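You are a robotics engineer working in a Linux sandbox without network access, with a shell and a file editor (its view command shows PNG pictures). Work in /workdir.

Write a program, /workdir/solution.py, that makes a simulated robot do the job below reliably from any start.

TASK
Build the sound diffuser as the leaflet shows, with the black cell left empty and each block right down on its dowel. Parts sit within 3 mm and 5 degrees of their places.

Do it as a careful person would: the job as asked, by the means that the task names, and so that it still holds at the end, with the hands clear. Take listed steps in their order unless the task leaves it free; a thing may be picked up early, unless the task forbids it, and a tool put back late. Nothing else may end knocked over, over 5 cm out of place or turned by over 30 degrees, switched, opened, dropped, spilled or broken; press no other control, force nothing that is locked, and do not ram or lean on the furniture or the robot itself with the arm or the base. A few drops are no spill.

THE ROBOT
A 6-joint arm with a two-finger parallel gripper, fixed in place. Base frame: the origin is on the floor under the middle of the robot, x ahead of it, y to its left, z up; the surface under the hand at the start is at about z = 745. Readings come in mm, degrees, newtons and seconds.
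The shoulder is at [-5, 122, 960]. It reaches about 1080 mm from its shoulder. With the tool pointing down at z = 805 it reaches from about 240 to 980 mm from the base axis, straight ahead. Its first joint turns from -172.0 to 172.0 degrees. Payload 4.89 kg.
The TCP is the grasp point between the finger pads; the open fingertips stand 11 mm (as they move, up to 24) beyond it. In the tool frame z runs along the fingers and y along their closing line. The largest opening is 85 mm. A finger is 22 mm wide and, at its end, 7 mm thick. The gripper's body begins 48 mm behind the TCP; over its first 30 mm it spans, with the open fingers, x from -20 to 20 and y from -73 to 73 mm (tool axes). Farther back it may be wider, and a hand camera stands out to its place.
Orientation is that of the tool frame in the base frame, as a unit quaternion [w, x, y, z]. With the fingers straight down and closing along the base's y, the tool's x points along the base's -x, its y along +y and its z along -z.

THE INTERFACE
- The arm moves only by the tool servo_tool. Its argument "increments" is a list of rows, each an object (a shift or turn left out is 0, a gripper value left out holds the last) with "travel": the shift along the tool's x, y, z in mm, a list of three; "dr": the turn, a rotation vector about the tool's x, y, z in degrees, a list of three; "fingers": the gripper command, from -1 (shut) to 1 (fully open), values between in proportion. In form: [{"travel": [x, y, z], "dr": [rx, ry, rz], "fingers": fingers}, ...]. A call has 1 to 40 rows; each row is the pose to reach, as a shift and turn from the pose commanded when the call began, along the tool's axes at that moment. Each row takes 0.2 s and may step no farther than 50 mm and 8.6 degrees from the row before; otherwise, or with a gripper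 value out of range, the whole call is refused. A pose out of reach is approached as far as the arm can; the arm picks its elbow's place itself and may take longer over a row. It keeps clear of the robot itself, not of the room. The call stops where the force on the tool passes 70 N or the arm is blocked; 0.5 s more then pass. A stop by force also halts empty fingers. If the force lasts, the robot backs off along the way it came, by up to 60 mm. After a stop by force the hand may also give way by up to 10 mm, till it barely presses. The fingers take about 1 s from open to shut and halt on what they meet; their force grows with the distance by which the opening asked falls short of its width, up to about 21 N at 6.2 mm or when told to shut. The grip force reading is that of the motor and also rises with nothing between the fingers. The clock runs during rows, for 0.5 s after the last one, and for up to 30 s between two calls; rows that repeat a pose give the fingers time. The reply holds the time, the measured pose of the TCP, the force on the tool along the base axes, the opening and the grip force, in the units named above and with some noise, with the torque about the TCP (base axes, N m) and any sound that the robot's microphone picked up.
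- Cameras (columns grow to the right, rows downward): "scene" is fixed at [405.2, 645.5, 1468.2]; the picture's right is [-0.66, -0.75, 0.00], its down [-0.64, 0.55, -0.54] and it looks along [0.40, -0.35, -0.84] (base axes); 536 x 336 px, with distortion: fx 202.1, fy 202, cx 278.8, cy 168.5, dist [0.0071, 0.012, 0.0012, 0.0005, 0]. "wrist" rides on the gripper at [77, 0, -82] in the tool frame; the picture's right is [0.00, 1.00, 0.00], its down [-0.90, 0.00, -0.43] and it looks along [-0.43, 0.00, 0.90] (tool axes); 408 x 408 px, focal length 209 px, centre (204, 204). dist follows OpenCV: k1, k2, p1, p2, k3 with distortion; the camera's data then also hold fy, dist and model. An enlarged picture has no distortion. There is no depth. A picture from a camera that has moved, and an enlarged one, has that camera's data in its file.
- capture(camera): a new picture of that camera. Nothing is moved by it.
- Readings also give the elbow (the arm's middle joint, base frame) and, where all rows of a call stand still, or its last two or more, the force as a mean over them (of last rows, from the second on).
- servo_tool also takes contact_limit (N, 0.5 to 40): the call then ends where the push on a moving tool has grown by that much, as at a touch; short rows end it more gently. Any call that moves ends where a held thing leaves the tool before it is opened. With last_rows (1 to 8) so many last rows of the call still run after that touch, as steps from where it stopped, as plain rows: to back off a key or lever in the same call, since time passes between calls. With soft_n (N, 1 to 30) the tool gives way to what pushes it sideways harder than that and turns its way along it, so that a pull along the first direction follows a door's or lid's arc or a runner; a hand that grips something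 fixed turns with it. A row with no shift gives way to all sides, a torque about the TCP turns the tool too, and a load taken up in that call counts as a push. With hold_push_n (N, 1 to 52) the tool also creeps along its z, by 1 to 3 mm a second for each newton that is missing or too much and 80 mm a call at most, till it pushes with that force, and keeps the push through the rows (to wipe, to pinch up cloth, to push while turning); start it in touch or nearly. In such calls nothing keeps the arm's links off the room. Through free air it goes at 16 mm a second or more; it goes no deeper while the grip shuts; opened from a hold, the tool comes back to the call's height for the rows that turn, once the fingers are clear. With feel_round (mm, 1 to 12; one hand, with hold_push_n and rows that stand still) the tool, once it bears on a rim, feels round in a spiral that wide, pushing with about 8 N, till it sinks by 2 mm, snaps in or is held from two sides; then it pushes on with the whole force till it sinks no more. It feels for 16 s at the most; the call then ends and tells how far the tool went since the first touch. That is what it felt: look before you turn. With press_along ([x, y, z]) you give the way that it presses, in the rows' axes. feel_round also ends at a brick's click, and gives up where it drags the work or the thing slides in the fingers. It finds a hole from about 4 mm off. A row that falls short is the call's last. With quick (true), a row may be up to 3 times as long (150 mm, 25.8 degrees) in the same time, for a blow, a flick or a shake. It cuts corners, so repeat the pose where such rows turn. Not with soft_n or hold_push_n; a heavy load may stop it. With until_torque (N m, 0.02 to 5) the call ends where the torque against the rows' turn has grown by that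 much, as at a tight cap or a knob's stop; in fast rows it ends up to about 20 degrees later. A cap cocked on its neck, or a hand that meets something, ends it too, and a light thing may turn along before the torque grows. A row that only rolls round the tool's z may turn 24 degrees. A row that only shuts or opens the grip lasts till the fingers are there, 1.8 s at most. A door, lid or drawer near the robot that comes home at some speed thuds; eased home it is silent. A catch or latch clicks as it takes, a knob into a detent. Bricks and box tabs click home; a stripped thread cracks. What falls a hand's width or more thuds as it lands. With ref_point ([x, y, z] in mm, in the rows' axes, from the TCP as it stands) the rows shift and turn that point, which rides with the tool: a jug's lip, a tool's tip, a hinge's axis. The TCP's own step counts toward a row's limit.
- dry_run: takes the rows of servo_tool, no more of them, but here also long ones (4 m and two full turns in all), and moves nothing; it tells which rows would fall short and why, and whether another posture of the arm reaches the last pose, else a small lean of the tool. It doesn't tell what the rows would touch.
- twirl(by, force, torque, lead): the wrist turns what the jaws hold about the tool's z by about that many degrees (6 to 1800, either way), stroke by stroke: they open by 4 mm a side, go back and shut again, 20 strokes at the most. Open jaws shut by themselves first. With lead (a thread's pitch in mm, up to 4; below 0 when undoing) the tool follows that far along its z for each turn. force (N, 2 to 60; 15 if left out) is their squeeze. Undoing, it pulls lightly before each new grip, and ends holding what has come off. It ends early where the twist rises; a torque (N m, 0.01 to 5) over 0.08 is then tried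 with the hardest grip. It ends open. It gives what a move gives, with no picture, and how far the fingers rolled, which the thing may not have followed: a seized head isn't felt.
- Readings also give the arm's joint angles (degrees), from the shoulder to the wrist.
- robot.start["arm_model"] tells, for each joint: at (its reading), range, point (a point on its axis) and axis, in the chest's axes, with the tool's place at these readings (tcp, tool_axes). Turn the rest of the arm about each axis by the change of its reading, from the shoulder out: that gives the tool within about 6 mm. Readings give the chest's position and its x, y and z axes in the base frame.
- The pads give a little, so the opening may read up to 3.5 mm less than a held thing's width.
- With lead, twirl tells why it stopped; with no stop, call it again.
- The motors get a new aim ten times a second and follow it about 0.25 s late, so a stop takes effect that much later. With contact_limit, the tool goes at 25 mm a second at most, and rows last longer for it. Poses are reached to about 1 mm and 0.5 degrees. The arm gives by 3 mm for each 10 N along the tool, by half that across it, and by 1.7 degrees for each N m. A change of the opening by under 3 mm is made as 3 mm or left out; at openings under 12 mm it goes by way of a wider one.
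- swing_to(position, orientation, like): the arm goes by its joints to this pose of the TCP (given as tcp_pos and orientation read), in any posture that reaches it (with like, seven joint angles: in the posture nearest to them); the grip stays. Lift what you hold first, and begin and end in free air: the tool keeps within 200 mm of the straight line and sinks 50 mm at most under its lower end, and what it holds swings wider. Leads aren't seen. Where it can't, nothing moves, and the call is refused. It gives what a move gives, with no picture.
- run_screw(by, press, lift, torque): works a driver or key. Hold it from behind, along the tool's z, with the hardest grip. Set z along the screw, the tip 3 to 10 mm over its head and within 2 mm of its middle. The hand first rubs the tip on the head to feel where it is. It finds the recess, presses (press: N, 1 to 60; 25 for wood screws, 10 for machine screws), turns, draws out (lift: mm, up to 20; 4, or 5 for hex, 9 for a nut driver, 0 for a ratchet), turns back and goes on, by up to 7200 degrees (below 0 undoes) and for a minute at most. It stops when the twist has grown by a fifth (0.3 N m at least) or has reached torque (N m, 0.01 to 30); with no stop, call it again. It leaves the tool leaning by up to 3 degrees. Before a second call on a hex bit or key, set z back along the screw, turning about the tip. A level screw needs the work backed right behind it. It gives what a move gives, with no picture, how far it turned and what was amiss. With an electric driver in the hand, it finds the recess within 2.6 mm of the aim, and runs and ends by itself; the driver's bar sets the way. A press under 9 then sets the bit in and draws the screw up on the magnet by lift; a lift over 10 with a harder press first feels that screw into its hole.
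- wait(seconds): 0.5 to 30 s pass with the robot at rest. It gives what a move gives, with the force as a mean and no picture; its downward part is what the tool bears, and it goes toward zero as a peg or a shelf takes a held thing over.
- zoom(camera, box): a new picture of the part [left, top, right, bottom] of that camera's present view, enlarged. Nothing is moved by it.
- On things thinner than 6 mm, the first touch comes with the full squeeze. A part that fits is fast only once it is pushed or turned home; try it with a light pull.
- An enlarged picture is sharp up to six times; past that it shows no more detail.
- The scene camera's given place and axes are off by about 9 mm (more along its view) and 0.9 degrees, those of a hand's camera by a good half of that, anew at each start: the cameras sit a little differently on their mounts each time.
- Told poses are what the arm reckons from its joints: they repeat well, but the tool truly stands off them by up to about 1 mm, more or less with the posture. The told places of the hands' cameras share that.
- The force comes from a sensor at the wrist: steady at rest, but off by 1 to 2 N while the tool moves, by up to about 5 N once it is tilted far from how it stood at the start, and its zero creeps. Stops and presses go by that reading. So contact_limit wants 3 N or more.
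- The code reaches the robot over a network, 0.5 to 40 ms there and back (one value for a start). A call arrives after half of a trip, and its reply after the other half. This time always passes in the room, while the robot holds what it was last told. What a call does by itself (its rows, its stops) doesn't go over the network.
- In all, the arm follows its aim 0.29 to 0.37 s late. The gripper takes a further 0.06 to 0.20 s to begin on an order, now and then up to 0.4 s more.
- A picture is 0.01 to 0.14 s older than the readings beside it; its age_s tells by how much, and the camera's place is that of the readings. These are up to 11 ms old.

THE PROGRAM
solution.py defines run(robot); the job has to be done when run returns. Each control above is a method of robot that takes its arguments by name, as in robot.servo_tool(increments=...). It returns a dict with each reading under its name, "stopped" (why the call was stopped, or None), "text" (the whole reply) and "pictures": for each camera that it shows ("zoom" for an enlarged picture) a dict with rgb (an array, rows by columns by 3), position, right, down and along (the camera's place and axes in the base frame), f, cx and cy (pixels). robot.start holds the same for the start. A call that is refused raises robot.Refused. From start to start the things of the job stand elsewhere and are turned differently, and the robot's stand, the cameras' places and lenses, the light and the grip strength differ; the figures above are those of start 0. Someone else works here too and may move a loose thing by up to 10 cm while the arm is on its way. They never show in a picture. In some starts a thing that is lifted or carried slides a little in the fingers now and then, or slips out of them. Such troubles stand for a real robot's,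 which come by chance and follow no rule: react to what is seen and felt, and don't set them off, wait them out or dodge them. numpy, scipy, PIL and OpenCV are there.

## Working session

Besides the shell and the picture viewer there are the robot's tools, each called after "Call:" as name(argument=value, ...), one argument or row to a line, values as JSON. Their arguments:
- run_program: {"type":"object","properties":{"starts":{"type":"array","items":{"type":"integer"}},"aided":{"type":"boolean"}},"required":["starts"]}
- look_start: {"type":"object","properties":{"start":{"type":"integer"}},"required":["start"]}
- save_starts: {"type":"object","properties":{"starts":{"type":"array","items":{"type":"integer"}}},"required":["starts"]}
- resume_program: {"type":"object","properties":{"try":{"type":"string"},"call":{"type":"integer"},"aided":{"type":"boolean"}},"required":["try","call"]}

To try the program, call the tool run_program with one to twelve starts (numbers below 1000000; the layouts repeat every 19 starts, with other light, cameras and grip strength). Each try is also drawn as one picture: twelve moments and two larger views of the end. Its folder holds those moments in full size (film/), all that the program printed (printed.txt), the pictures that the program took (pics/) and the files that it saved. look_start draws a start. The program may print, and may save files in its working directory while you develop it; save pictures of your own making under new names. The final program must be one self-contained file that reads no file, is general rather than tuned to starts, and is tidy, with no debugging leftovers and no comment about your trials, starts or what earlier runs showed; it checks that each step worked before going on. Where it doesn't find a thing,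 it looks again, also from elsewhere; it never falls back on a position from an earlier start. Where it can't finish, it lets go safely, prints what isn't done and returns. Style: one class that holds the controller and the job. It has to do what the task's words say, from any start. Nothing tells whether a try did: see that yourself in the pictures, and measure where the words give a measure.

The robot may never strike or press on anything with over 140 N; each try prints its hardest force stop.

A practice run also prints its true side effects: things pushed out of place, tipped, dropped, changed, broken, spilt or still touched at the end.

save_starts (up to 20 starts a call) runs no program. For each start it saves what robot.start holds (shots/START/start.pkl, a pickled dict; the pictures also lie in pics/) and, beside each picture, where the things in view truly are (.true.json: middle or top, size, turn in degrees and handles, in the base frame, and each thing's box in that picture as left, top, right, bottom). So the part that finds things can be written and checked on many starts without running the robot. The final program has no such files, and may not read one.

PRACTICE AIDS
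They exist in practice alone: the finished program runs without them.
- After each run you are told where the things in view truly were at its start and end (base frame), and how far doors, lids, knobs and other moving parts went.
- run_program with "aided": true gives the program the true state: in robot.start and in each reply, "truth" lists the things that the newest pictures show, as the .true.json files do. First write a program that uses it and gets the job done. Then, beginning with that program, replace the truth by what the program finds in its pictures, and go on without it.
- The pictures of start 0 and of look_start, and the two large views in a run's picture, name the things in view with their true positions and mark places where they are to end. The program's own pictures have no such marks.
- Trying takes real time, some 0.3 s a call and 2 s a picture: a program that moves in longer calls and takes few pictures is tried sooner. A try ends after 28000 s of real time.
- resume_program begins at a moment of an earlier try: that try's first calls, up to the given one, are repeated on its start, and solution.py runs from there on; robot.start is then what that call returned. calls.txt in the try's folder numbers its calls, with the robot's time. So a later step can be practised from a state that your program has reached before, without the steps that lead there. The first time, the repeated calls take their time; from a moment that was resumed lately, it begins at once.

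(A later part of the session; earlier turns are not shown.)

```bash
cd /workdir; sed -n 520,1000p main.py
```

```text
    def travel(self, goal, opening=None):
        """Goes to the goal, changing to the opening on the way. Tells whether it got there."""
        path = self.route(goal, max(opening or 0, self.opening))
        if path is None or not self.servo(path + [goal] * 2, opening):
            return False
        return np.linalg.norm(difference(goal, self.tool)) < 4

    # ---------------------------------------------------------------- pictures

    @staticmethod
    def told_pose(picture):
        axes = np.array([picture['right'], picture['down'], picture['along']]).T
        return pose(picture['position'], Rotation.from_matrix(axes).as_rotvec(degrees=True))

    def develop(self, picture, on_hand=True):
        """A view: the picture with its camera, and how much each pixel is of each block's colour."""
        rgb = np.asarray(picture['rgb'], np.float32)
        lens = np.array([[picture['f'], 0, picture['cx'] - 0.5],
                         [0, picture.get('fy', picture['f']), picture['cy'] - 0.5], [0, 0, 1]])
        if picture.get('dist') is not None:
            rgb = cv2.undistort(rgb, lens, np.array(picture['dist'], float))
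        smooth = cv2.GaussianBlur(rgb, (0, 0), 0.9)
        logs = np.log(smooth + 4)
        tint = self.tint if on_hand and self.tint is not None else self.grey_of(smooth[::3, ::3])
        logs = logs - tint.astype(np.float32)
        red, yellow, light = logs[..., 0] - logs[..., 1], logs[..., 1] - logs[..., 2], logs.mean(2)
        chroma = np.hypot(red, yellow)
        neutral = ramp(chroma, 0.13, 0.07)
        bright = light[(neutral > 0.5) & (light > np.log(70))]
        level = float(np.median(bright) if len(bright) > 500 else np.log(130))
        tinted = (1 - neutral) * ramp(smooth.max(2), 14, 24)
        teal = tinted * ramp(-red, 0.12, 0.22) * ramp(abs(yellow - 0.2), 0.45, 0.3)
        warm = tinted * ramp(red, -0.2, -0.1) * ramp(yellow, 0.0, 0.05)
        vivid = ramp(yellow + 0.6 * red + 0.35 * np.maximum(light - 4.4, 0), 0.77, 0.87)
        vivid = cv2.dilate(vivid * warm, np.ones((3, 3)))
        reddish = ramp(red - 0.67 * yellow, 0.01, 0.05)
        cream = np.maximum(warm * (1 - vivid) * (1 - reddish) * ramp(light, 3.2, 3.5),
                           ramp(smooth[..., 1], 238, 248))
        brownish = np.maximum(warm, ramp(smooth.max(2), 30, 18))
        told, tool = self.told_pose(picture), self.tool
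        return SimpleNamespace(
            told=told, on_hand=on_hand, lens=lens, tool=tool, rgb=cv2.GaussianBlur(rgb, (0, 0), 0.6),
            fingers=finger_boxes(tool, self.opening) if on_hand else joined([]),
            red=red, yellow=yellow, light=light, neutral=neutral, lines={},
            dark=ramp(light - level, -0.35, -0.65) * ramp(chroma, 0.45, 0.3),
            colours=[cream, teal, warm * (1 - vivid) * reddish, warm * vivid], akin=[warm, teal, brownish, warm])

    @staticmethod
    def grey_of(pixels):
        """The colour cast, as the tint of the commonest near-grey among the pixels."""
        pixels = pixels.reshape(-1, 3)
        logs = np.log(pixels[(pixels.min(1) > 50) & (pixels.max(1) < 235)] + 4)
        tints = logs - logs.mean(1, keepdims=True)
        tint = np.zeros(3)
        for radius in (0.25, 0.15, 0.08, 0.05):
            near = tints[np.linalg.norm(tints - tint, axis=1) < radius]
            if len(near):
                tint = np.median(near, axis=0)
        return tint

    def look(self, at=None, radius=None):
        """A picture from the hand, enlarged round a point if one is given."""
        if at is None:
            return self.develop(self.robot.capture(camera='wrist')['pictures']['wrist'])
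        plain = self.robot.start['pictures']['wrist']
        size = plain['rgb'].shape[0]
        x, y, depth = transform(np.linalg.inv(self.tool @ self.mount @ self.mount_error), at)
        half = float(np.clip(plain['f'] * radius / depth, size / 12, size / 2 - 1))
        u, v = np.clip(np.array([x, y]) * plain['f'] / depth + size / 2, half, size - half).tolist()
        reply = self.robot.zoom(camera='wrist', box=[u - half, v - half, u + half, v + half])
        return self.develop(reply['pictures']['zoom'])

    def camera(self, view):
        return view.told @ self.mount_error if view.on_hand else view.told

    def project(self, view, points):
        """The points' pixels and depths."""
        camera = self.camera(view)
        seen = (points - camera[:3, 3]) @ camera[:3, :3] @ view.lens.T
        depth = np.maximum(seen[..., 2], 1.0)
        return seen[..., :2] / depth[..., None], depth

    def visible(self, view, points, screens):
        pixels, depth = self.project(view, points)
        inside = (depth > 20) & (pixels > 3).all(1) & (pixels < np.array(view.red.shape[::-1]) - 4).all(1)
        eye = self.camera(view)[:3, 3]
        return inside & (hits(eye, points - eye, joined([view.fingers, screens])) > 1)

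    def flatten(self, view, image, height, corner, step, count):
        """The image as it falls on a level plane, on a square grid that begins at the corner."""
        camera = self.camera(view)
        plane = np.c_[(step, 0, 0), (0, step, 0), np.r_[corner, height] - camera[:3, 3]]
        mapping = view.lens @ camera[:3, :3].T @ plane
        flat = cv2.warpPerspective(image, mapping, (count, count),
                                   flags=cv2.INTER_LINEAR | cv2.WARP_INVERSE_MAP)
        index = np.arange(count)
        return flat * (mapping[2, 0] * index + mapping[2, 1] * index[:, None] + mapping[2, 2] > 20)

    def trace(self, view, image, edges, reach):
        """Finds each edge point in the picture, across its edge and within reach of where it should be.

        A plain image has to fall off toward the edge's outside; in colour any step will do.
        """
        points, along, outward = edges
        pixels, depth = self.project(view, points)
        normals = unit(self.project(view, points + along)[0] - pixels)[:, ::-1] * (1, -1)
        normals *= np.sign(((self.project(view, points + outward)[0] - pixels) * normals).sum(1))[:, None]
        span = max(2.0, reach * view.lens[0, 0] / np.median(depth))
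        offsets = np.arange(-np.ceil(2 * span) - 2, np.ceil(2 * span) + 3) / 2
        profile = sample(image, pixels[:, None] + normals[:, None] * offsets[:, None])
        slope = (profile[:, :-4] + profile[:, 1:-3] - profile[:, 3:-1] - profile[:, 4:]) / 3
        offsets = offsets[2:-2]
        slope, least = (np.linalg.norm(slope, axis=2), 3.0) if image.ndim == 3 else (slope, 0.05)
        peaks = (slope[:, 1:-1] >= slope[:, :-2]) & (slope[:, 1:-1] > slope[:, 2:])
        best = (slope[:, 1:-1] * peaks * np.exp(-0.5 * (offsets[1:-1] / span) ** 2)).argmax(1)
        rows = np.arange(len(best))
        before, peak, after = (slope[rows, best + k] for k in range(3))
        found = peaks[rows, best] & (peak > least)
        offset = offsets[best + 1] + 0.25 * (after - before) / np.maximum(2 * peak - before - after, 1e-6)
        return np.where(found, offset, 0.0), normals, found

    def fit(self, views, frame, outline, spread, stages, calibrate=False):
        """Moves a thing's pose until its edges lie on those in the views.

        outline(view, frame) gives the edges in sight. spread is how far the pose may be off, along and
        about its own axes. A stage is a reach and the function that picks the view's image for it.
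        Returns the pose and the share of the edge points that agree with it.
        """
        firm = 1 / np.r_[spread, (8, 8, 8, 1.5, 1.5, 1.5) if calibrate else [1e-6] * 6] ** 2
        total, share = np.zeros(12), 0.0
        for reach, image_of in stages:
            rows, misses, count = [], [], 0
            for view in views:
                edges = outline(view, frame)
                if len(edges[0]) < 4:
                    continue
                offsets, normals, found = self.trace(view, image_of(view), edges, reach)
                camera, points = self.camera(view), edges[0]
                seen = (points - camera[:3, 3]) @ camera[:3, :3]
                pull = np.c_[normals, -(normals * seen[:, :2]).sum(1) / seen[:, 2]]
                pull *= view.lens[0, 0] / seen[:, 2:]
                own = pull @ camera[:3, :3].T @ frame[:3, :3]
                lever = (points - frame[:3, 3]) @ frame[:3, :3]
                rows.append(np.c_[own, np.radians(np.cross(lever, own)),
                                  -pull, -np.radians(np.cross(seen, pull))][found])
                misses.append(offsets[found])
                count += len(found)
            if not count:
                return frame, 0.0
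            rows, misses = np.concatenate(rows), np.concatenate(misses)
            step, left = np.zeros(12), misses
            for _ in range(5):
                scale = max(0.5, 1.5 * np.median(abs(left))) if len(left) else 1.0
                weights = 1 / (1 + (left / scale) ** 2)
                step = np.linalg.solve((rows.T * weights) @ rows + np.diag(firm),
                                       (rows.T * weights) @ misses - firm * total)
                left = misses - rows @ step
            total += step
            frame = frame @ pose(step[:3], step[3:6])
            if calibrate:
                self.mount_error = self.mount_error @ pose(step[6:9], step[9:])
            share = (abs(left) < 1.0).sum() / count
        return frame, share

    def in_sight(self, view, frame, edges, screens):
        """Those of a thing's edge points that the view shows, in the base frame."""
        points, along, outward = (np.concatenate(part) for part in zip(*edges))
        points = transform(frame, points)
        keep = self.visible(view, points, screens)
        return points[keep], along[keep] @ frame[:3, :3].T, outward[keep] @ frame[:3, :3].T

    @staticmethod
    def edge(middle, along, outward, length, count):
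        points = middle + np.linspace(-length / 2, length / 2, count)[:, None] * along
        return points, np.tile(along, (count, 1)), np.tile(outward, (count, 1))

    def vantage(self, target, height, turn=0.0, lean=0.0):
        """A tool pose, so high over the table, that has the target in the clear part of the picture."""
        tool = tool_pose((0, 0, self.table + height), bearing(target - self.arm.base) + turn, lean)
        camera = tool @ self.mount
        ray = camera[:3, :3] @ (0, -0.17, 1)
        hit = camera[:3, 3] + ray * (target[2] - camera[2, 3]) / ray[2]
        return self.within_reach(shifted(tool, target - hit))

    def visit(self, target, height, turn=0.0, lean=0.0):
        goal = self.vantage(target, height, turn, lean)
        return goal is not None and self.travel(goal, WIDE)

    def views_of(self, target, radius, rounds):
        """Enlarged views of the target from those of the turns, leans and heights that can be reached."""
        now = self.posture(self.aim, 0)
        return [self.look(target, radius) for turn, lean, height in rounds[::-1 if now and now.roll < 0 else 1]
                if any(self.visit(target, height, turn, lean * share) for share in (1, 0))]

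    # ---------------------------------------------------------------- the board

    def spot_board(self, view, filling):
        """The likeliest pose of the board, a square of that filling in a dark rim, and how well it matches."""
        step, corner, count = 5.0, np.array([-1250.0, -1250.0]), 500
        filled, dark = (self.flatten(view, image, self.table + 20, corner, step, count).astype(np.float32)
                        for image in (filling, view.dark))
        x, y = np.meshgrid(*[np.arange(-32, 33) * step] * 2)
        best = (0.0, None)
        for yaw in range(0, 90, 5):
            cos, sin = np.cos(np.radians(yaw)), np.sin(np.radians(yaw))
            ring = np.maximum(abs(x * cos + y * sin), abs(y * cos - x * sin))
            inner, rim, outer = (np.float32(mask / mask.sum()) for mask in (
                ring < RIM_INNER - 8, (ring > RIM_INNER) & (ring < RIM_OUTER),
                (ring > RIM_OUTER + 10) & (ring < RIM_OUTER + 25)))
            score = (np.maximum(cv2.filter2D(filled, -1, inner - outer), 0)
                     * np.maximum(cv2.filter2D(dark, -1, rim - outer), 0))
            row, column = np.unravel_index(score.argmax(), score.shape)
            if score[row, column] > best[0]:
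                middle = np.r_[corner + step * np.array([column, row]), self.table]
                best = (float(score[row, column]), pose(middle, (0, 0, yaw)))
        return best

    def board_outline(self, view, frame):
        """The edges between the board's black parts and what is lighter beside them."""
        eye = transform(np.linalg.inv(frame), self.camera(view)[:3, 3])
        edges = []
        for out in np.array([(1.0, 0, 0), (0, 1, 0), (-1, 0, 0), (0, -1, 0)]):
            along = np.cross(UP, out)
            inner = PLATE_TOP if eye @ out < RIM_INNER else RIM_TOP
            outer = RIM_TOP if eye @ out < RIM_OUTER else PLATE_TOP
            edges.append(self.edge(out * RIM_INNER + UP * inner, along, out, 150, 30))
            edges.append(self.edge(out * RIM_OUTER + UP * outer, along, -out, 175, 30))
        if self.black_cell is not None:
            middle = np.r_[(np.array(self.black_cell) - 1.5) * PITCH, PLATE_TOP]
            edges = [[part[abs(edge[0] - middle)[:, :2].max(1) > 24] for part in edge] for edge in edges]
            for out in np.array([(1.0, 0, 0), (0, 1, 0), (-1, 0, 0), (0, -1, 0)]):
                if middle @ out < PITCH:
                    edges.append(self.edge(middle + out * WIDTH / 2, np.cross(UP, out), -out, 30, 8))
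        screens = [self.placed_boxes(), self.loose_boxes(), self.leaflet_boxes()]
        if self.held:
            screens.append(block_box(self.held.kind, view.tool @ self.held.grip))
        return self.in_sight(view, frame, edges, joined(screens))

    def fit_board(self, views, frame, spread, reaches, calibrate=False):
        stages = [(reach, lambda view: view.rgb.mean(2) / 60) for reach in reaches]
        return self.fit(views, frame, self.board_outline, spread, stages, calibrate)

    def find_board(self):
        """Finds the board in the first pictures, or by looking round, and looks at it from above."""
        pictures = self.robot.start['pictures']
        views = [self.develop(pictures[name], name == 'wrist') for name in ('scene', 'wrist')]
        guesses = sorted((self.spot_board(view, view.colours[0]) for view in views), key=lambda guess: -guess[0])
        targets = [frame[:3, 3] for score, frame in guesses if score > 0.08]
        here = bearing(self.tool[:3, 3] - self.arm.base)
        for turn in sorted(range(-70, 90, 35), key=lambda turn: abs(turn - here)):
            targets.append(transform(pose(turn=(0, 0, turn)), (720, 0, self.table)))
        for target in targets:
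            for _ in range(2):
                if not self.visit(target, 370):
                    break
                view = self.look()
                self.mount = np.linalg.inv(self.tool) @ view.told
                score, frame = self.spot_board(view, view.colours[0])
                if score < 0.08:
                    break
                frame, share = self.fit_board([view], frame, (9, 9, 15, 1e-3, 1e-3, 5), (12, 8, 5, 3))
                target = frame[:3, 3]
                if score > 0.3 and share > 0.6 and self.find_black_cell(view, frame):
                    self.board = shifted(frame, UP * (self.table - frame[2, 3]))
                    around = np.array([(x, y, 0) for x in range(-200, 201, 8) for y in range(-200, 201, 8)])
                    around = transform(frame, around)
                    around = around[self.visible(view, around, self.board_boxes())]
                    self.tint = self.grey_of(sample(view.rgb, self.project(view, around)[0]))
                    return True
        return False

    def find_black_cell(self, view, frame):
        patch = np.array([(x, y, PLATE_TOP) for x in (-10, 10) for y in (-10, 10)])
        points = transform(frame, [patch + np.r_[(np.array(cell) - 1.5) * PITCH, 0] for cell in CELLS])
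        if not self.visible(view, points.reshape(-1, 3), joined([])).all():
            return False
        light = sample(view.light, self.project(view, points)[0]).mean(1)
        darkest, second = np.argsort(light)[:2]
        if light[second] - light[darkest] < 0.5:
            return False
        self.black_cell = CELLS[darkest]
        return True

    def calibrate(self):
        """Finds how the camera truly sits on the hand, and the board's place, from views all round."""
        middle = self.board[:3, 3] + UP * PLATE_TOP
        rounds = [(-135, 0, 215), (-90, -18, 240), (-45, 18, 200), (0, -22, 210), (0, 22, 180),
                  (45, 0, 300), (90, 15, 200), (135, -12, 215)]
        views = []
        for extra in (0, 70):
            views += self.views_of(middle, 150, [(turn, lean, height + extra) for turn, lean, height in rounds])
            if len(views) < 4:
                continue
            frame, share = self.fit_board(views, self.board, (15, 15, 15, 1e-3, 1e-3, 5),
                                          (14, 10, 7, 4, 2, 1.5, 1), calibrate=True)
            if share > 0.7:
                self.board, self.table = frame, frame[2, 3]
                return True
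            self.mount_error = np.eye(4)
        return False

    def check_board(self, views, spread):
        """Measures the board anew, if it is about where it was. Tells whether it is."""
        frame, share = self.fit_board(views, self.board, (spread, spread, 0.05, 1e-3, 1e-3, 0.6 * spread),
                                      (3 + 2 * spread, 2 + spread, 2, 1))
        if share > 0.5:
            self.board = frame
        return share > 0.5

    def regain_board(self):
        """Finds the board again after it has been pushed aside."""
        before = self.board
        for turn in (0, 90, -90):
            if not self.visit(before[:3, 3], 370, turn):
                continue
            view = self.look()
            score, frame = self.spot_board(view, 1 - view.neutral)
            if score > 0.03 and np.linalg.norm((frame - before)[:3, 3]) < 160:
                self.board = min(frame @ QUARTERS, key=lambda turned: np.linalg.norm(difference(turned, before)))
                if self.check_board([view], 6.0):
                    return True
                self.board = before
        return False

    # ---------------------------------------------------------------- the leaflet

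    def spot_map(self, view):
        """Finds the leaflet's map, a dark-framed grid of colours. Returns its corners and its cells."""
        best = None
        blue = view.rgb[..., 2]
        for level in (60, 80, 100, 125, 150, 180):
            for contour in cv2.findContours(np.uint8(blue < level), cv2.RETR_LIST, cv2.CHAIN_APPROX_NONE)[0]:
                area = cv2.contourArea(contour)
                if area < 300:
                    continue
                hull = cv2.convexHull(contour)
                corners = cv2.approxPolyDP(hull, 0.04 * cv2.arcLength(hull, True), True)
                if len(corners) != 4 or not 0.85 < area / cv2.contourArea(corners) < 1.25:
                    continue
                corners = self.sharpen(contour[:, 0].astype(np.float32), corners[:, 0].astype(float))
                reading = None if corners is None else self.read_map(view, corners)
                if reading and (best is None or reading.doubt < best.doubt):
                    best = reading
        return best

    @staticmethod
    def sharpen(contour, corners):
        """A contour's four corners, clockwise, as the crossings of its straight sides."""
        if cv2.contourArea(corners.astype(np.float32), oriented=True) < 0:
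            corners = corners[::-1]
        lines = []
        for start, end in zip(corners, np.roll(corners, -1, 0)):
            length = np.linalg.norm(end - start)
            along = unit(end - start)
            across = np.array([along[1], -along[0]])
            near = (abs((contour - (start + end) / 2) @ along) < 0.4 * length) & (
                abs((contour - start) @ across) < 2 + 0.06 * length)
            if near.sum() < 4:
                return None
            dx, dy, x, y = cv2.fitLine(contour[near], cv2.DIST_HUBER, 0, 0.01, 0.01).ravel()
            x, y = np.array([x, y]) + 0.5 * across
            lines.append((dy, -dx, dx * y - dy * x))
        crossings = np.cross(np.roll(lines, 1, 0), lines)
        return crossings[:, :2] / crossings[:, 2:] if abs(crossings[:, 2]).min() > 0.1 else None

    def read_map(self, view, corners):
        rim = 4 * RIM_OUTER / (2 * PITCH) / 2
        square = np.float32([(-rim, -rim), (rim, -rim), (rim, rim), (-rim, rim)])
        mapping = cv2.getPerspectiveTransform(square, np.float32(corners))
        patch = np.array(list(itertools.product((-0.2, 0, 0.2), repeat=2)))
        spots = np.array([patch + (column - 1.5, row - 1.5) for row, column in CELLS])
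        pixels = cv2.perspectiveTransform(spots, mapping)
        shades = np.stack([sample(image, pixels) for image in (view.red, view.yellow, view.light)], 2)
        red, yellow, light = np.median(shades, axis=1).T
        kinds = np.where(yellow > 0.42, 3, 2)
        kinds[red < 0.13 + 0.45 * yellow] = 0
        kinds[red < -0.15] = 1
        black = (np.hypot(red, yellow) < 0.16) & (light < np.median(light) - 0.2)
        kinds[black] = BLACK
        doubt = float(shades.std(1).mean())
        if black.sum() != 1 or len(set(kinds)) < 4 or doubt > 0.04:
            return None
        reading = SimpleNamespace(view=view, corners=corners, kinds=kinds.reshape(4, 4))
        miss = self.leaflet_pose(reading)[1]
        reading.doubt = doubt + miss / 200
        return reading if miss < 6 else None

    def leaflet_pose(self, reading):
        """Where the leaflet stands, from its map's corners, and by how much they miss their places."""
        camera = self.camera(reading.view)
        rays = np.c_[reading.corners, np.ones(4)] @ np.linalg.inv(reading.view.lens).T @ camera[:3, :3].T
        square = np.array([(-1, 1), (1, 1), (1, -1), (-1, -1)]) * MAP_SIZE / 2 + (0, MAP_HEIGHT)
        model = transform(pose(turn=(90 - CARD_LEAN, 0, 0)), np.c_[square, np.zeros(4)])
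        options = []
        for first in range(4):
            turned = np.roll(rays, first, 0)
            ends = camera[:3, 3] + turned * ((self.table + model[:, 2] - camera[2, 3]) / turned[:, 2])[:, None]
            seen, known = ((points - points.mean(0)) @ (1, 1j, 0) for points in (ends, model))
            frame = pose(turn=(0, 0, np.angle((seen * known.conj()).sum(), deg=True)))
            frame[:3, 3] = ends.mean(0) - transform(frame, model.mean(0))
            options.append((frame, float(np.linalg.norm(transform(frame, model) - ends, axis=1).mean())))
        return min(options, key=lambda option: option[1])

    def pattern_of(self, reading):
        """The map's cells, turned so that its black cell is the board's."""
        for quarter in range(4):
            kinds = np.rot90(reading.kinds, quarter)
            if kinds[self.black_cell] == BLACK:
                return {cell: int(kinds[cell]) for cell in CELLS if cell != self.black_cell}
        return None

    def find_leaflet(self):
        """Looks round from above the board until two pictures give the same map. Returns the later."""
        patterns = []
        for height, lean, ahead in ((370, 12, 110), (400, 0, 150), (360, 25, 220)):
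            for turn in (0, 60, 130, -60, -130):
                way = transform(pose(turn=(0, 0, bearing(self.board[:3, 3] - self.arm.base) + turn)),
                                (ahead, 0, 0))
                target = self.board[:3, 3] + way
                turn += bearing(self.board[:3, 3] - self.arm.base) - bearing(target - self.arm.base)
                if not self.visit(target, height, turn, lean):
                    continue
                reading = self.spot_map(self.look())
                if reading is None:
                    continue
                patterns.append(self.pattern_of(reading))
                card = self.leaflet_pose(reading)[0] @ pose(turn=(90 - CARD_LEAN, 0, 0))
                reading = self.spot_map(self.look(transform(card, (0, MAP_HEIGHT, 0)), 130))
                if reading is None:
                    continue
                pattern = self.pattern_of(reading)
                if pattern is not None and pattern in patterns:
                    self.pattern, self.leaflet = pattern, self.leaflet_pose(reading)[0]
                    return reading
                patterns.append(pattern)
        return None

    def measure_card(self, views):
        """Finds the card's left edge, where its white ends, best in views that don't show its rear leg."""
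        across = np.arange(CARD_LEFT - 20, CARD_LEFT + 60)
        points = transform(self.card(), [[(x, y, 0) for x in across] for y in range(20, 131, 10)])
        edges = []
        for view in views:
            seen = self.visible(view, points.reshape(-1, 3), self.loose_boxes()).reshape(points.shape[:2])
            rightward, _, facing = unit(self.camera(view)[:3, 3] - points[0, 40]) @ self.card()[:3, :3]
            if seen.all(1).sum() >= 4 and facing > 0.3:
                profile = np.median(sample(view.light, self.project(view, points[seen.all(1)])[0]), axis=0)
                rise = np.convolve(profile, np.repeat((0.2, -0.2), 5), 'valid')
                if rise.max() > 0.15:
                    edges.append((rightward < 0, across[rise.argmax()] + 4.5))
        if edges:
            self.card_left = min(edges)[1] - 1

    # ---------------------------------------------------------------- seeing blocks

    def cover(self, view, but=(), but_cell=None):
        """For every second pixel, the depth of the nearest known thing and the colours it may have."""
        size = np.array(view.light.shape) // 2
        cover = SimpleNamespace(view=view, depth=np.full(size, np.inf), colours=np.zeros((*size, 4), bool))
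        self.paint(cover, joined([view.fingers, self.leaflet_boxes(2.0)]), range(4))
        self.paint(cover, self.board_boxes(), [0])
        for cell, kind in self.placed.items():
            if cell != but_cell:
                self.paint(cover, block_box(kind, self.seat(cell, kind)), [kind])
        for block in self.loose:
            if not any(block is other for other in but):
                self.paint(cover, block_box(block.kind, block.pose), [block.kind])
        return cover

    def paint(self, cover, solid, kinds):
        view = cover.view
        camera = self.camera(view)
        to_way = np.linalg.inv(view.lens).T @ camera[:3, :3].T
        signs = np.array(list(itertools.product((-1, 1), repeat=3)))
        for frame, size in zip(*solid):
            pixels = self.project(view, transform(frame, signs * (size[:3] + 1.5)))[0]
            low, high = np.clip([pixels.min(0) / 2, pixels.max(0) / 2 + 2], 0, cover.depth.shape[::-1]).astype(int)
            part = np.s_[low[1]:high[1], low[0]:high[0]]
            rows, columns = 2 * np.mgrid[part] + 0.5
            ways = np.stack([columns, rows, np.ones_like(rows)], 2).reshape(-1, 3) @ to_way
```

View /workdir/runs/025_start315006/film.png

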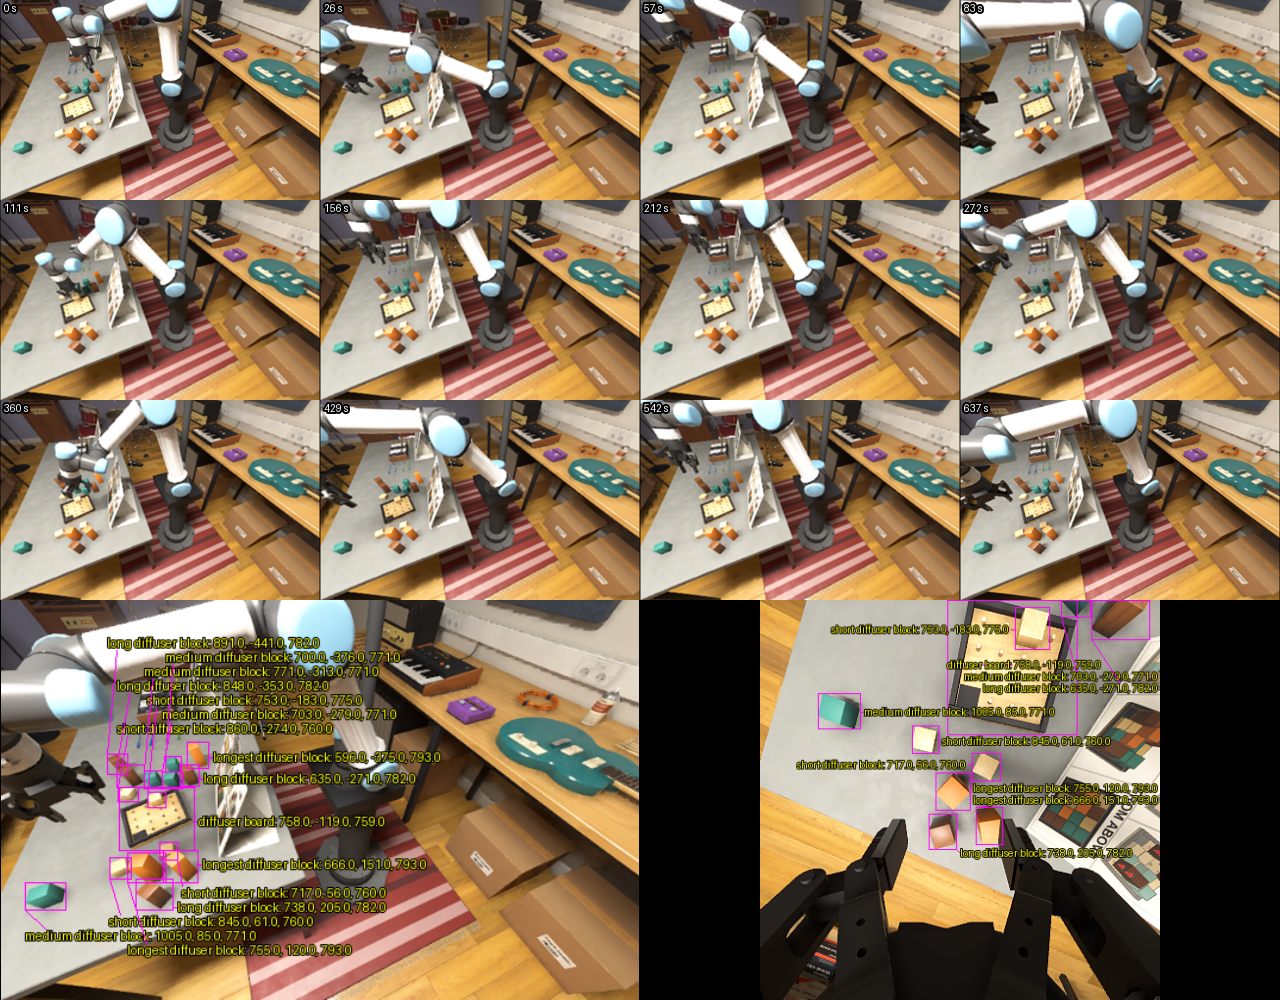

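```bash
cd /workdir; head -5 runs/025_start315006/calls.txt; awk '{print $3}' runs/025_start315006/calls.txt | cut -c1 | tr -d '\n'; echo; ls runs/025_start315006/pics | wc -l; cat dev/wrap.py; cat dev/mk.sh
```

```text
1 4.2 s servo_tool
2 4.2 s capture
3 6.4 s servo_tool
4 6.5 s capture
5 9.6 s servo_tool
ssssssssssssssssssssssssssssssssssssssssssssssssssssssssssssssssssssssssssssssssssssssssssssssssssssssssssssssssssssssssssssssssssssssssssssssssssssssssssssssssssssssssssssssssssssssssssssssssssssssssssssssssssssssssssssssssssssssssssss
236


# ---- practice logging (not part of the final program)
import time as _time, pickle as _pickle, traceback as _tb
_LOG = open('log.txt', 'w', buffering=1)
np.set_printoptions(suppress=True, precision=2, linewidth=200)
_S = SimpleNamespace(t=0.0, calls=0, truth=None, depth=0, reply=None)
def _log(*a): print(f'[{_S.calls:3d} {_S.t:6.1f}]' + ' ' * _S.depth, *a, file=_LOG)
def _p(T): return f'({T[0,3]:.1f},{T[1,3]:.1f},{T[2,3]:.1f} yaw {bearing(T[:3,0]):.1f} tilt {np.degrees(np.arccos(np.clip(T[2,2],-1,1))):.1f})'
def _f(x):
    if isinstance(x, np.ndarray): return _p(x) if x.shape == (4, 4) else str(x) if x.size < 7 else 'arr'
    if isinstance(x, (float, np.floating)): return f'{x:.2f}'
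    if isinstance(x, list) and x and hasattr(x[0], 'told'): return f'{len(x)} views'
    if isinstance(x, (tuple, list)): return '(' + ','.join(_f(y) for y in x[:6]) + ')'
    if isinstance(x, SimpleNamespace):
        d = vars(x)
        if 'told' in d: return 'view'
        if 'lift' in d: return f'grasp[k{x.block.kind} for {x.purpose} at {_p(x.block.pose)} tool {_p(x.tool)} lean {x.load.lean} hold {x.load.hold:.0f} open {x.opening} cost {x.cost:.0f}]'
        if 'way' in d and 'block' in d: return f'drag[k{x.block.kind} at {_p(x.block.pose)} tool {_p(x.tool)} open {x.opening} way {x.way}]'
        if 'kinds' in d: return f'map[{x.kinds.tolist()} doubt {x.doubt:.3f}]'
        return '{' + ','.join(f'{k}={_f(v)}' for k, v in d.items() if k != 'seen_from') + '}'
    if callable(x): return getattr(x, '__name__', 'fn')
    return str(x)
_S.known = []
def _watch(truth, first=False):
    for t in truth or []:
        if 'diffuser' not in t['name']: continue
        c = np.array(t['centre'])
        if not any(n == t['name'] and np.linalg.norm(c - o) < 2.5 for n, o in _S.known):
            _S.known.append((t['name'], c))
            if not first: _log('TRUTH new', t['name'], c, 'yaw', t['yaw'], 'tilt', t['tilt'])
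class _Robot:
    def __init__(s, r): s._r = r; s.start = r.start; s.Refused = r.Refused; _S.truth = r.start.get('truth')
    def __getattr__(s, n):
        f = getattr(s._r, n)
        def g(**k):
            r = f(**k); _S.calls += 1; _S.t = r.get('t', _S.t); _S.reply = r
            if r.get('pictures') and r.get('truth') is not None: _S.truth = r['truth']; _watch(r['truth'])
            snd = [l for l in r['text'].split('\n') if 'sound' in l or 'heard' in l or 'thud' in l]
            if n == 'servo_tool' and (r['stopped'] or snd): _log('stop:', (r['stopped'] or '')[:110], r['tcp_pos'], 'F', r['force'], 'gap', r['finger_gap'], snd or '')
            return r
        return g
def _true(T):
    if not _S.truth: return ''
    t = min(_S.truth, key=lambda t: np.linalg.norm(np.array(t['centre']) - T[:3, 3]))
    return f"true {t['name'].split()[0]} d={np.array(t['centre']) - T[:3,3]} dyaw={(t['yaw'] - bearing(T[:3,0]) + 45) % 90 - 45:.1f} tilt={t['tilt']}"
def _wrap(name, after=None, before=None, quiet=False):
    if not hasattr(DiffuserBuilder, name): return
    f = getattr(DiffuserBuilder, name)
    def g(self, *a, **k):
        pre = before(self, *a) if before else None
        t0 = _time.process_time(); _S.depth += 1
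        try: r = f(self, *a, **k)
        finally: _S.depth -= 1
        if not (quiet and quiet(r)): _log(name, '' if name in ('approach', 'pick', 'plan_move', 'measure_card') else _f(a), '->', _f(r), after(self, r, pre, *a) if after else '', f'cpu {_time.process_time() - t0:.1f}')
        return r
    setattr(DiffuserBuilder, name, g)
for _n in 'find_board find_leaflet spot_map plan_move approach pick park drag inspect_end insert lower regain_board give_up'.split(): _wrap(_n)
_wrap('travel', quiet=bool)
_wrap('plan_step')
_wrap('measure_card', lambda s, r, p, *a: f'card_left {s.card_left}')
_wrap('calibrate', lambda s, r, p: f'mount {difference(s.mount_error, np.eye(4))} board {_p(s.board)} black {s.black_cell}')
_wrap('survey', lambda s, r, p, *a: f'leaflet {_p(s.leaflet)} {_rss()} spots {len(s.spots)} missing {s.missing()}\n' + '\n'.join(f'      k{b.kind} {_p(b.pose)} doubt {b.doubt:.1f} ' + _true0(b.pose) for b in s.loose))
_wrap('see_blocks', lambda s, r, p, v: f'n={len(s.loose)} (was {len(p)}) fresh {sum(b.seen_from is v.told for b in s.loose)} ' + ' '.join(f'NEW k{b.kind}{_p(b.pose)}' for b in s.loose if not any(b is o for o in p) and s.placed) + ' '.join(f' GONE k{b.kind}{_p(b.pose)}' for b in p if not any(b is o for o in s.loose)), lambda s, v: list(s.loose))
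_wrap('check_grip', lambda s, r, p, *a: f'change {difference(s.held.grip, p)} ' + _true(s.tool @ s.held.grip) + _m(), lambda s, *a: s.held.grip.copy())
_wrap('check_board', lambda s, r, p, *a: f'change {difference(s.board, p)[[0,1,2,5]]} share {_S.fit[1]:.2f}', lambda s, *a: s.board.copy())
_wrap('is_seated', lambda s, r, p, c, *a: _true(s.seat(c, s.pattern[c])) + _m() + f' off {difference(_S.match.pose, s.seat(c, s.pattern[c]))}')
_wrap('look_round', lambda s, r, p, *a: f'missing {s.missing()} placed {len(s.placed)}')
_wrap('find_fallen', lambda s, r, p, *a: ('FOUND ' + _true(r) if r is not None else 'last') + _m())
_wrap('find_hole', lambda s, r, p, v, b: ('KEEP ' if b.pose is _S.hb[1] else 'FLIP ') + str(b.pose[:3, 2]), lambda s, v, b: setattr(_S, 'hb', (b, b.pose)), quiet=lambda r: _S.hb[0].pose is _S.hb[1] and _S.hb[0].seen_from is not None)
_fit = DiffuserBuilder.fit
def _fit2(self, *a, **k):
    r = _fit(self, *a, **k); _S.fit = r; return r
DiffuserBuilder.fit = _fit2
_loc = DiffuserBuilder.locate
def _loc2(self, *a, **k):
    _S.match = _loc(self, *a, **k); return _S.match
DiffuserBuilder.locate = _loc2
def _m():
    m = _S.match; return f' [seen {m.seen:.2f} col {m.colour:.2f} edg {m.edges:.2f} spill {m.spill:.2f}]'
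_FORCE = FORCE_P
_hold = DiffuserBuilder.hold_over
def _hold2(self, target, rise):
    if not hasattr(_S, 'rng'): _S.rng = np.random.default_rng(int(abs(self.board[0, 3] * 1000)) + FORCE_SEED); _S.drops = 0
    if _S.rng.random() < _FORCE and _S.drops < FORCE_N:
        path = self.route(shifted(target, UP * rise) @ np.linalg.inv(self.held.grip), WIDTH)
        if path and len(path) > 6:
            _S.drops += 1
            k = int(_S.rng.integers(4, min(len(path), 39) + 1))
            rows = []
            for i, frame in enumerate(path[:k]):
                step = difference(np.linalg.inv(self.aim) @ frame, np.eye(4))
                rows.append({'travel': step[:3].tolist(), 'dr': step[3:].tolist()})
                if i >= k - 2: rows[-1]['fingers'] = 2 * 46 / 85 - 1
            if np.linalg.norm(rows[-1]['dr']) < 160:
                _log('FORCED DROP of kind', self.held.kind, 'at', _p(path[k - 2]))
                self.note(self.robot.servo_tool(increments=rows)); self.aim = self.tool.copy()
                self.held, self.amiss = None, self.tool[:3, 3]
                return False
    return _hold(self, target, rise)
DiffuserBuilder.hold_over = _hold2
import copy as _copy, os as _os
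_dev = DiffuserBuilder.develop
def _dev2(self, picture, *a, **k):
    import sys
    st = {k: v for k, v in vars(self).items() if k not in ('robot', 'loose')}
    st['loose'] = [SimpleNamespace(**{k: (None if k == 'view' else v) for k, v in vars(b).items()}) for b in self.loose]
    pic = dict(picture); pic['rgb'] = cv2.imencode('.png', np.asarray(picture['rgb']))[1]
    f = sys._getframe(1); who = []
    while f: who.append(f.f_code.co_name); f = f.f_back
    who = [n for n in who if n not in ('g', 'look', 'run', 'build', '<genexpr>', '<listcomp>', 'views_of')][0]
    _pickle.dump(dict(state=st, picture=pic, truth=_S.truth, who=who), open(f'st_{_S.calls:03d}_{who}.pkl', 'wb'))
    return _dev(self, picture, *a, **k)
DiffuserBuilder.develop = _dev2
_run = run
def _true0(T):
    keep, _S.truth = _S.truth, _S.truth0
    try: return _true(T)
    finally: _S.truth = keep
def run(robot):
    _S.truth0 = robot.start.get('truth'); _watch(_S.truth0, True)
    try: _run(_Robot(robot))
    except Exception: _log(_tb.format_exc()); raise
    finally: _log('memory', _rss())
#!/bin/bash
# mk.sh [forced drop probability] [most drops] [seed]
cd /workdir; (cat main.py; sed "s/FORCE_P/${1:-0}/; s/FORCE_N/${2:-3}/; s/FORCE_SEED/${3:-0}/" dev/wrap.py) > solution.py; python3 -m py_compile solution.py
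```

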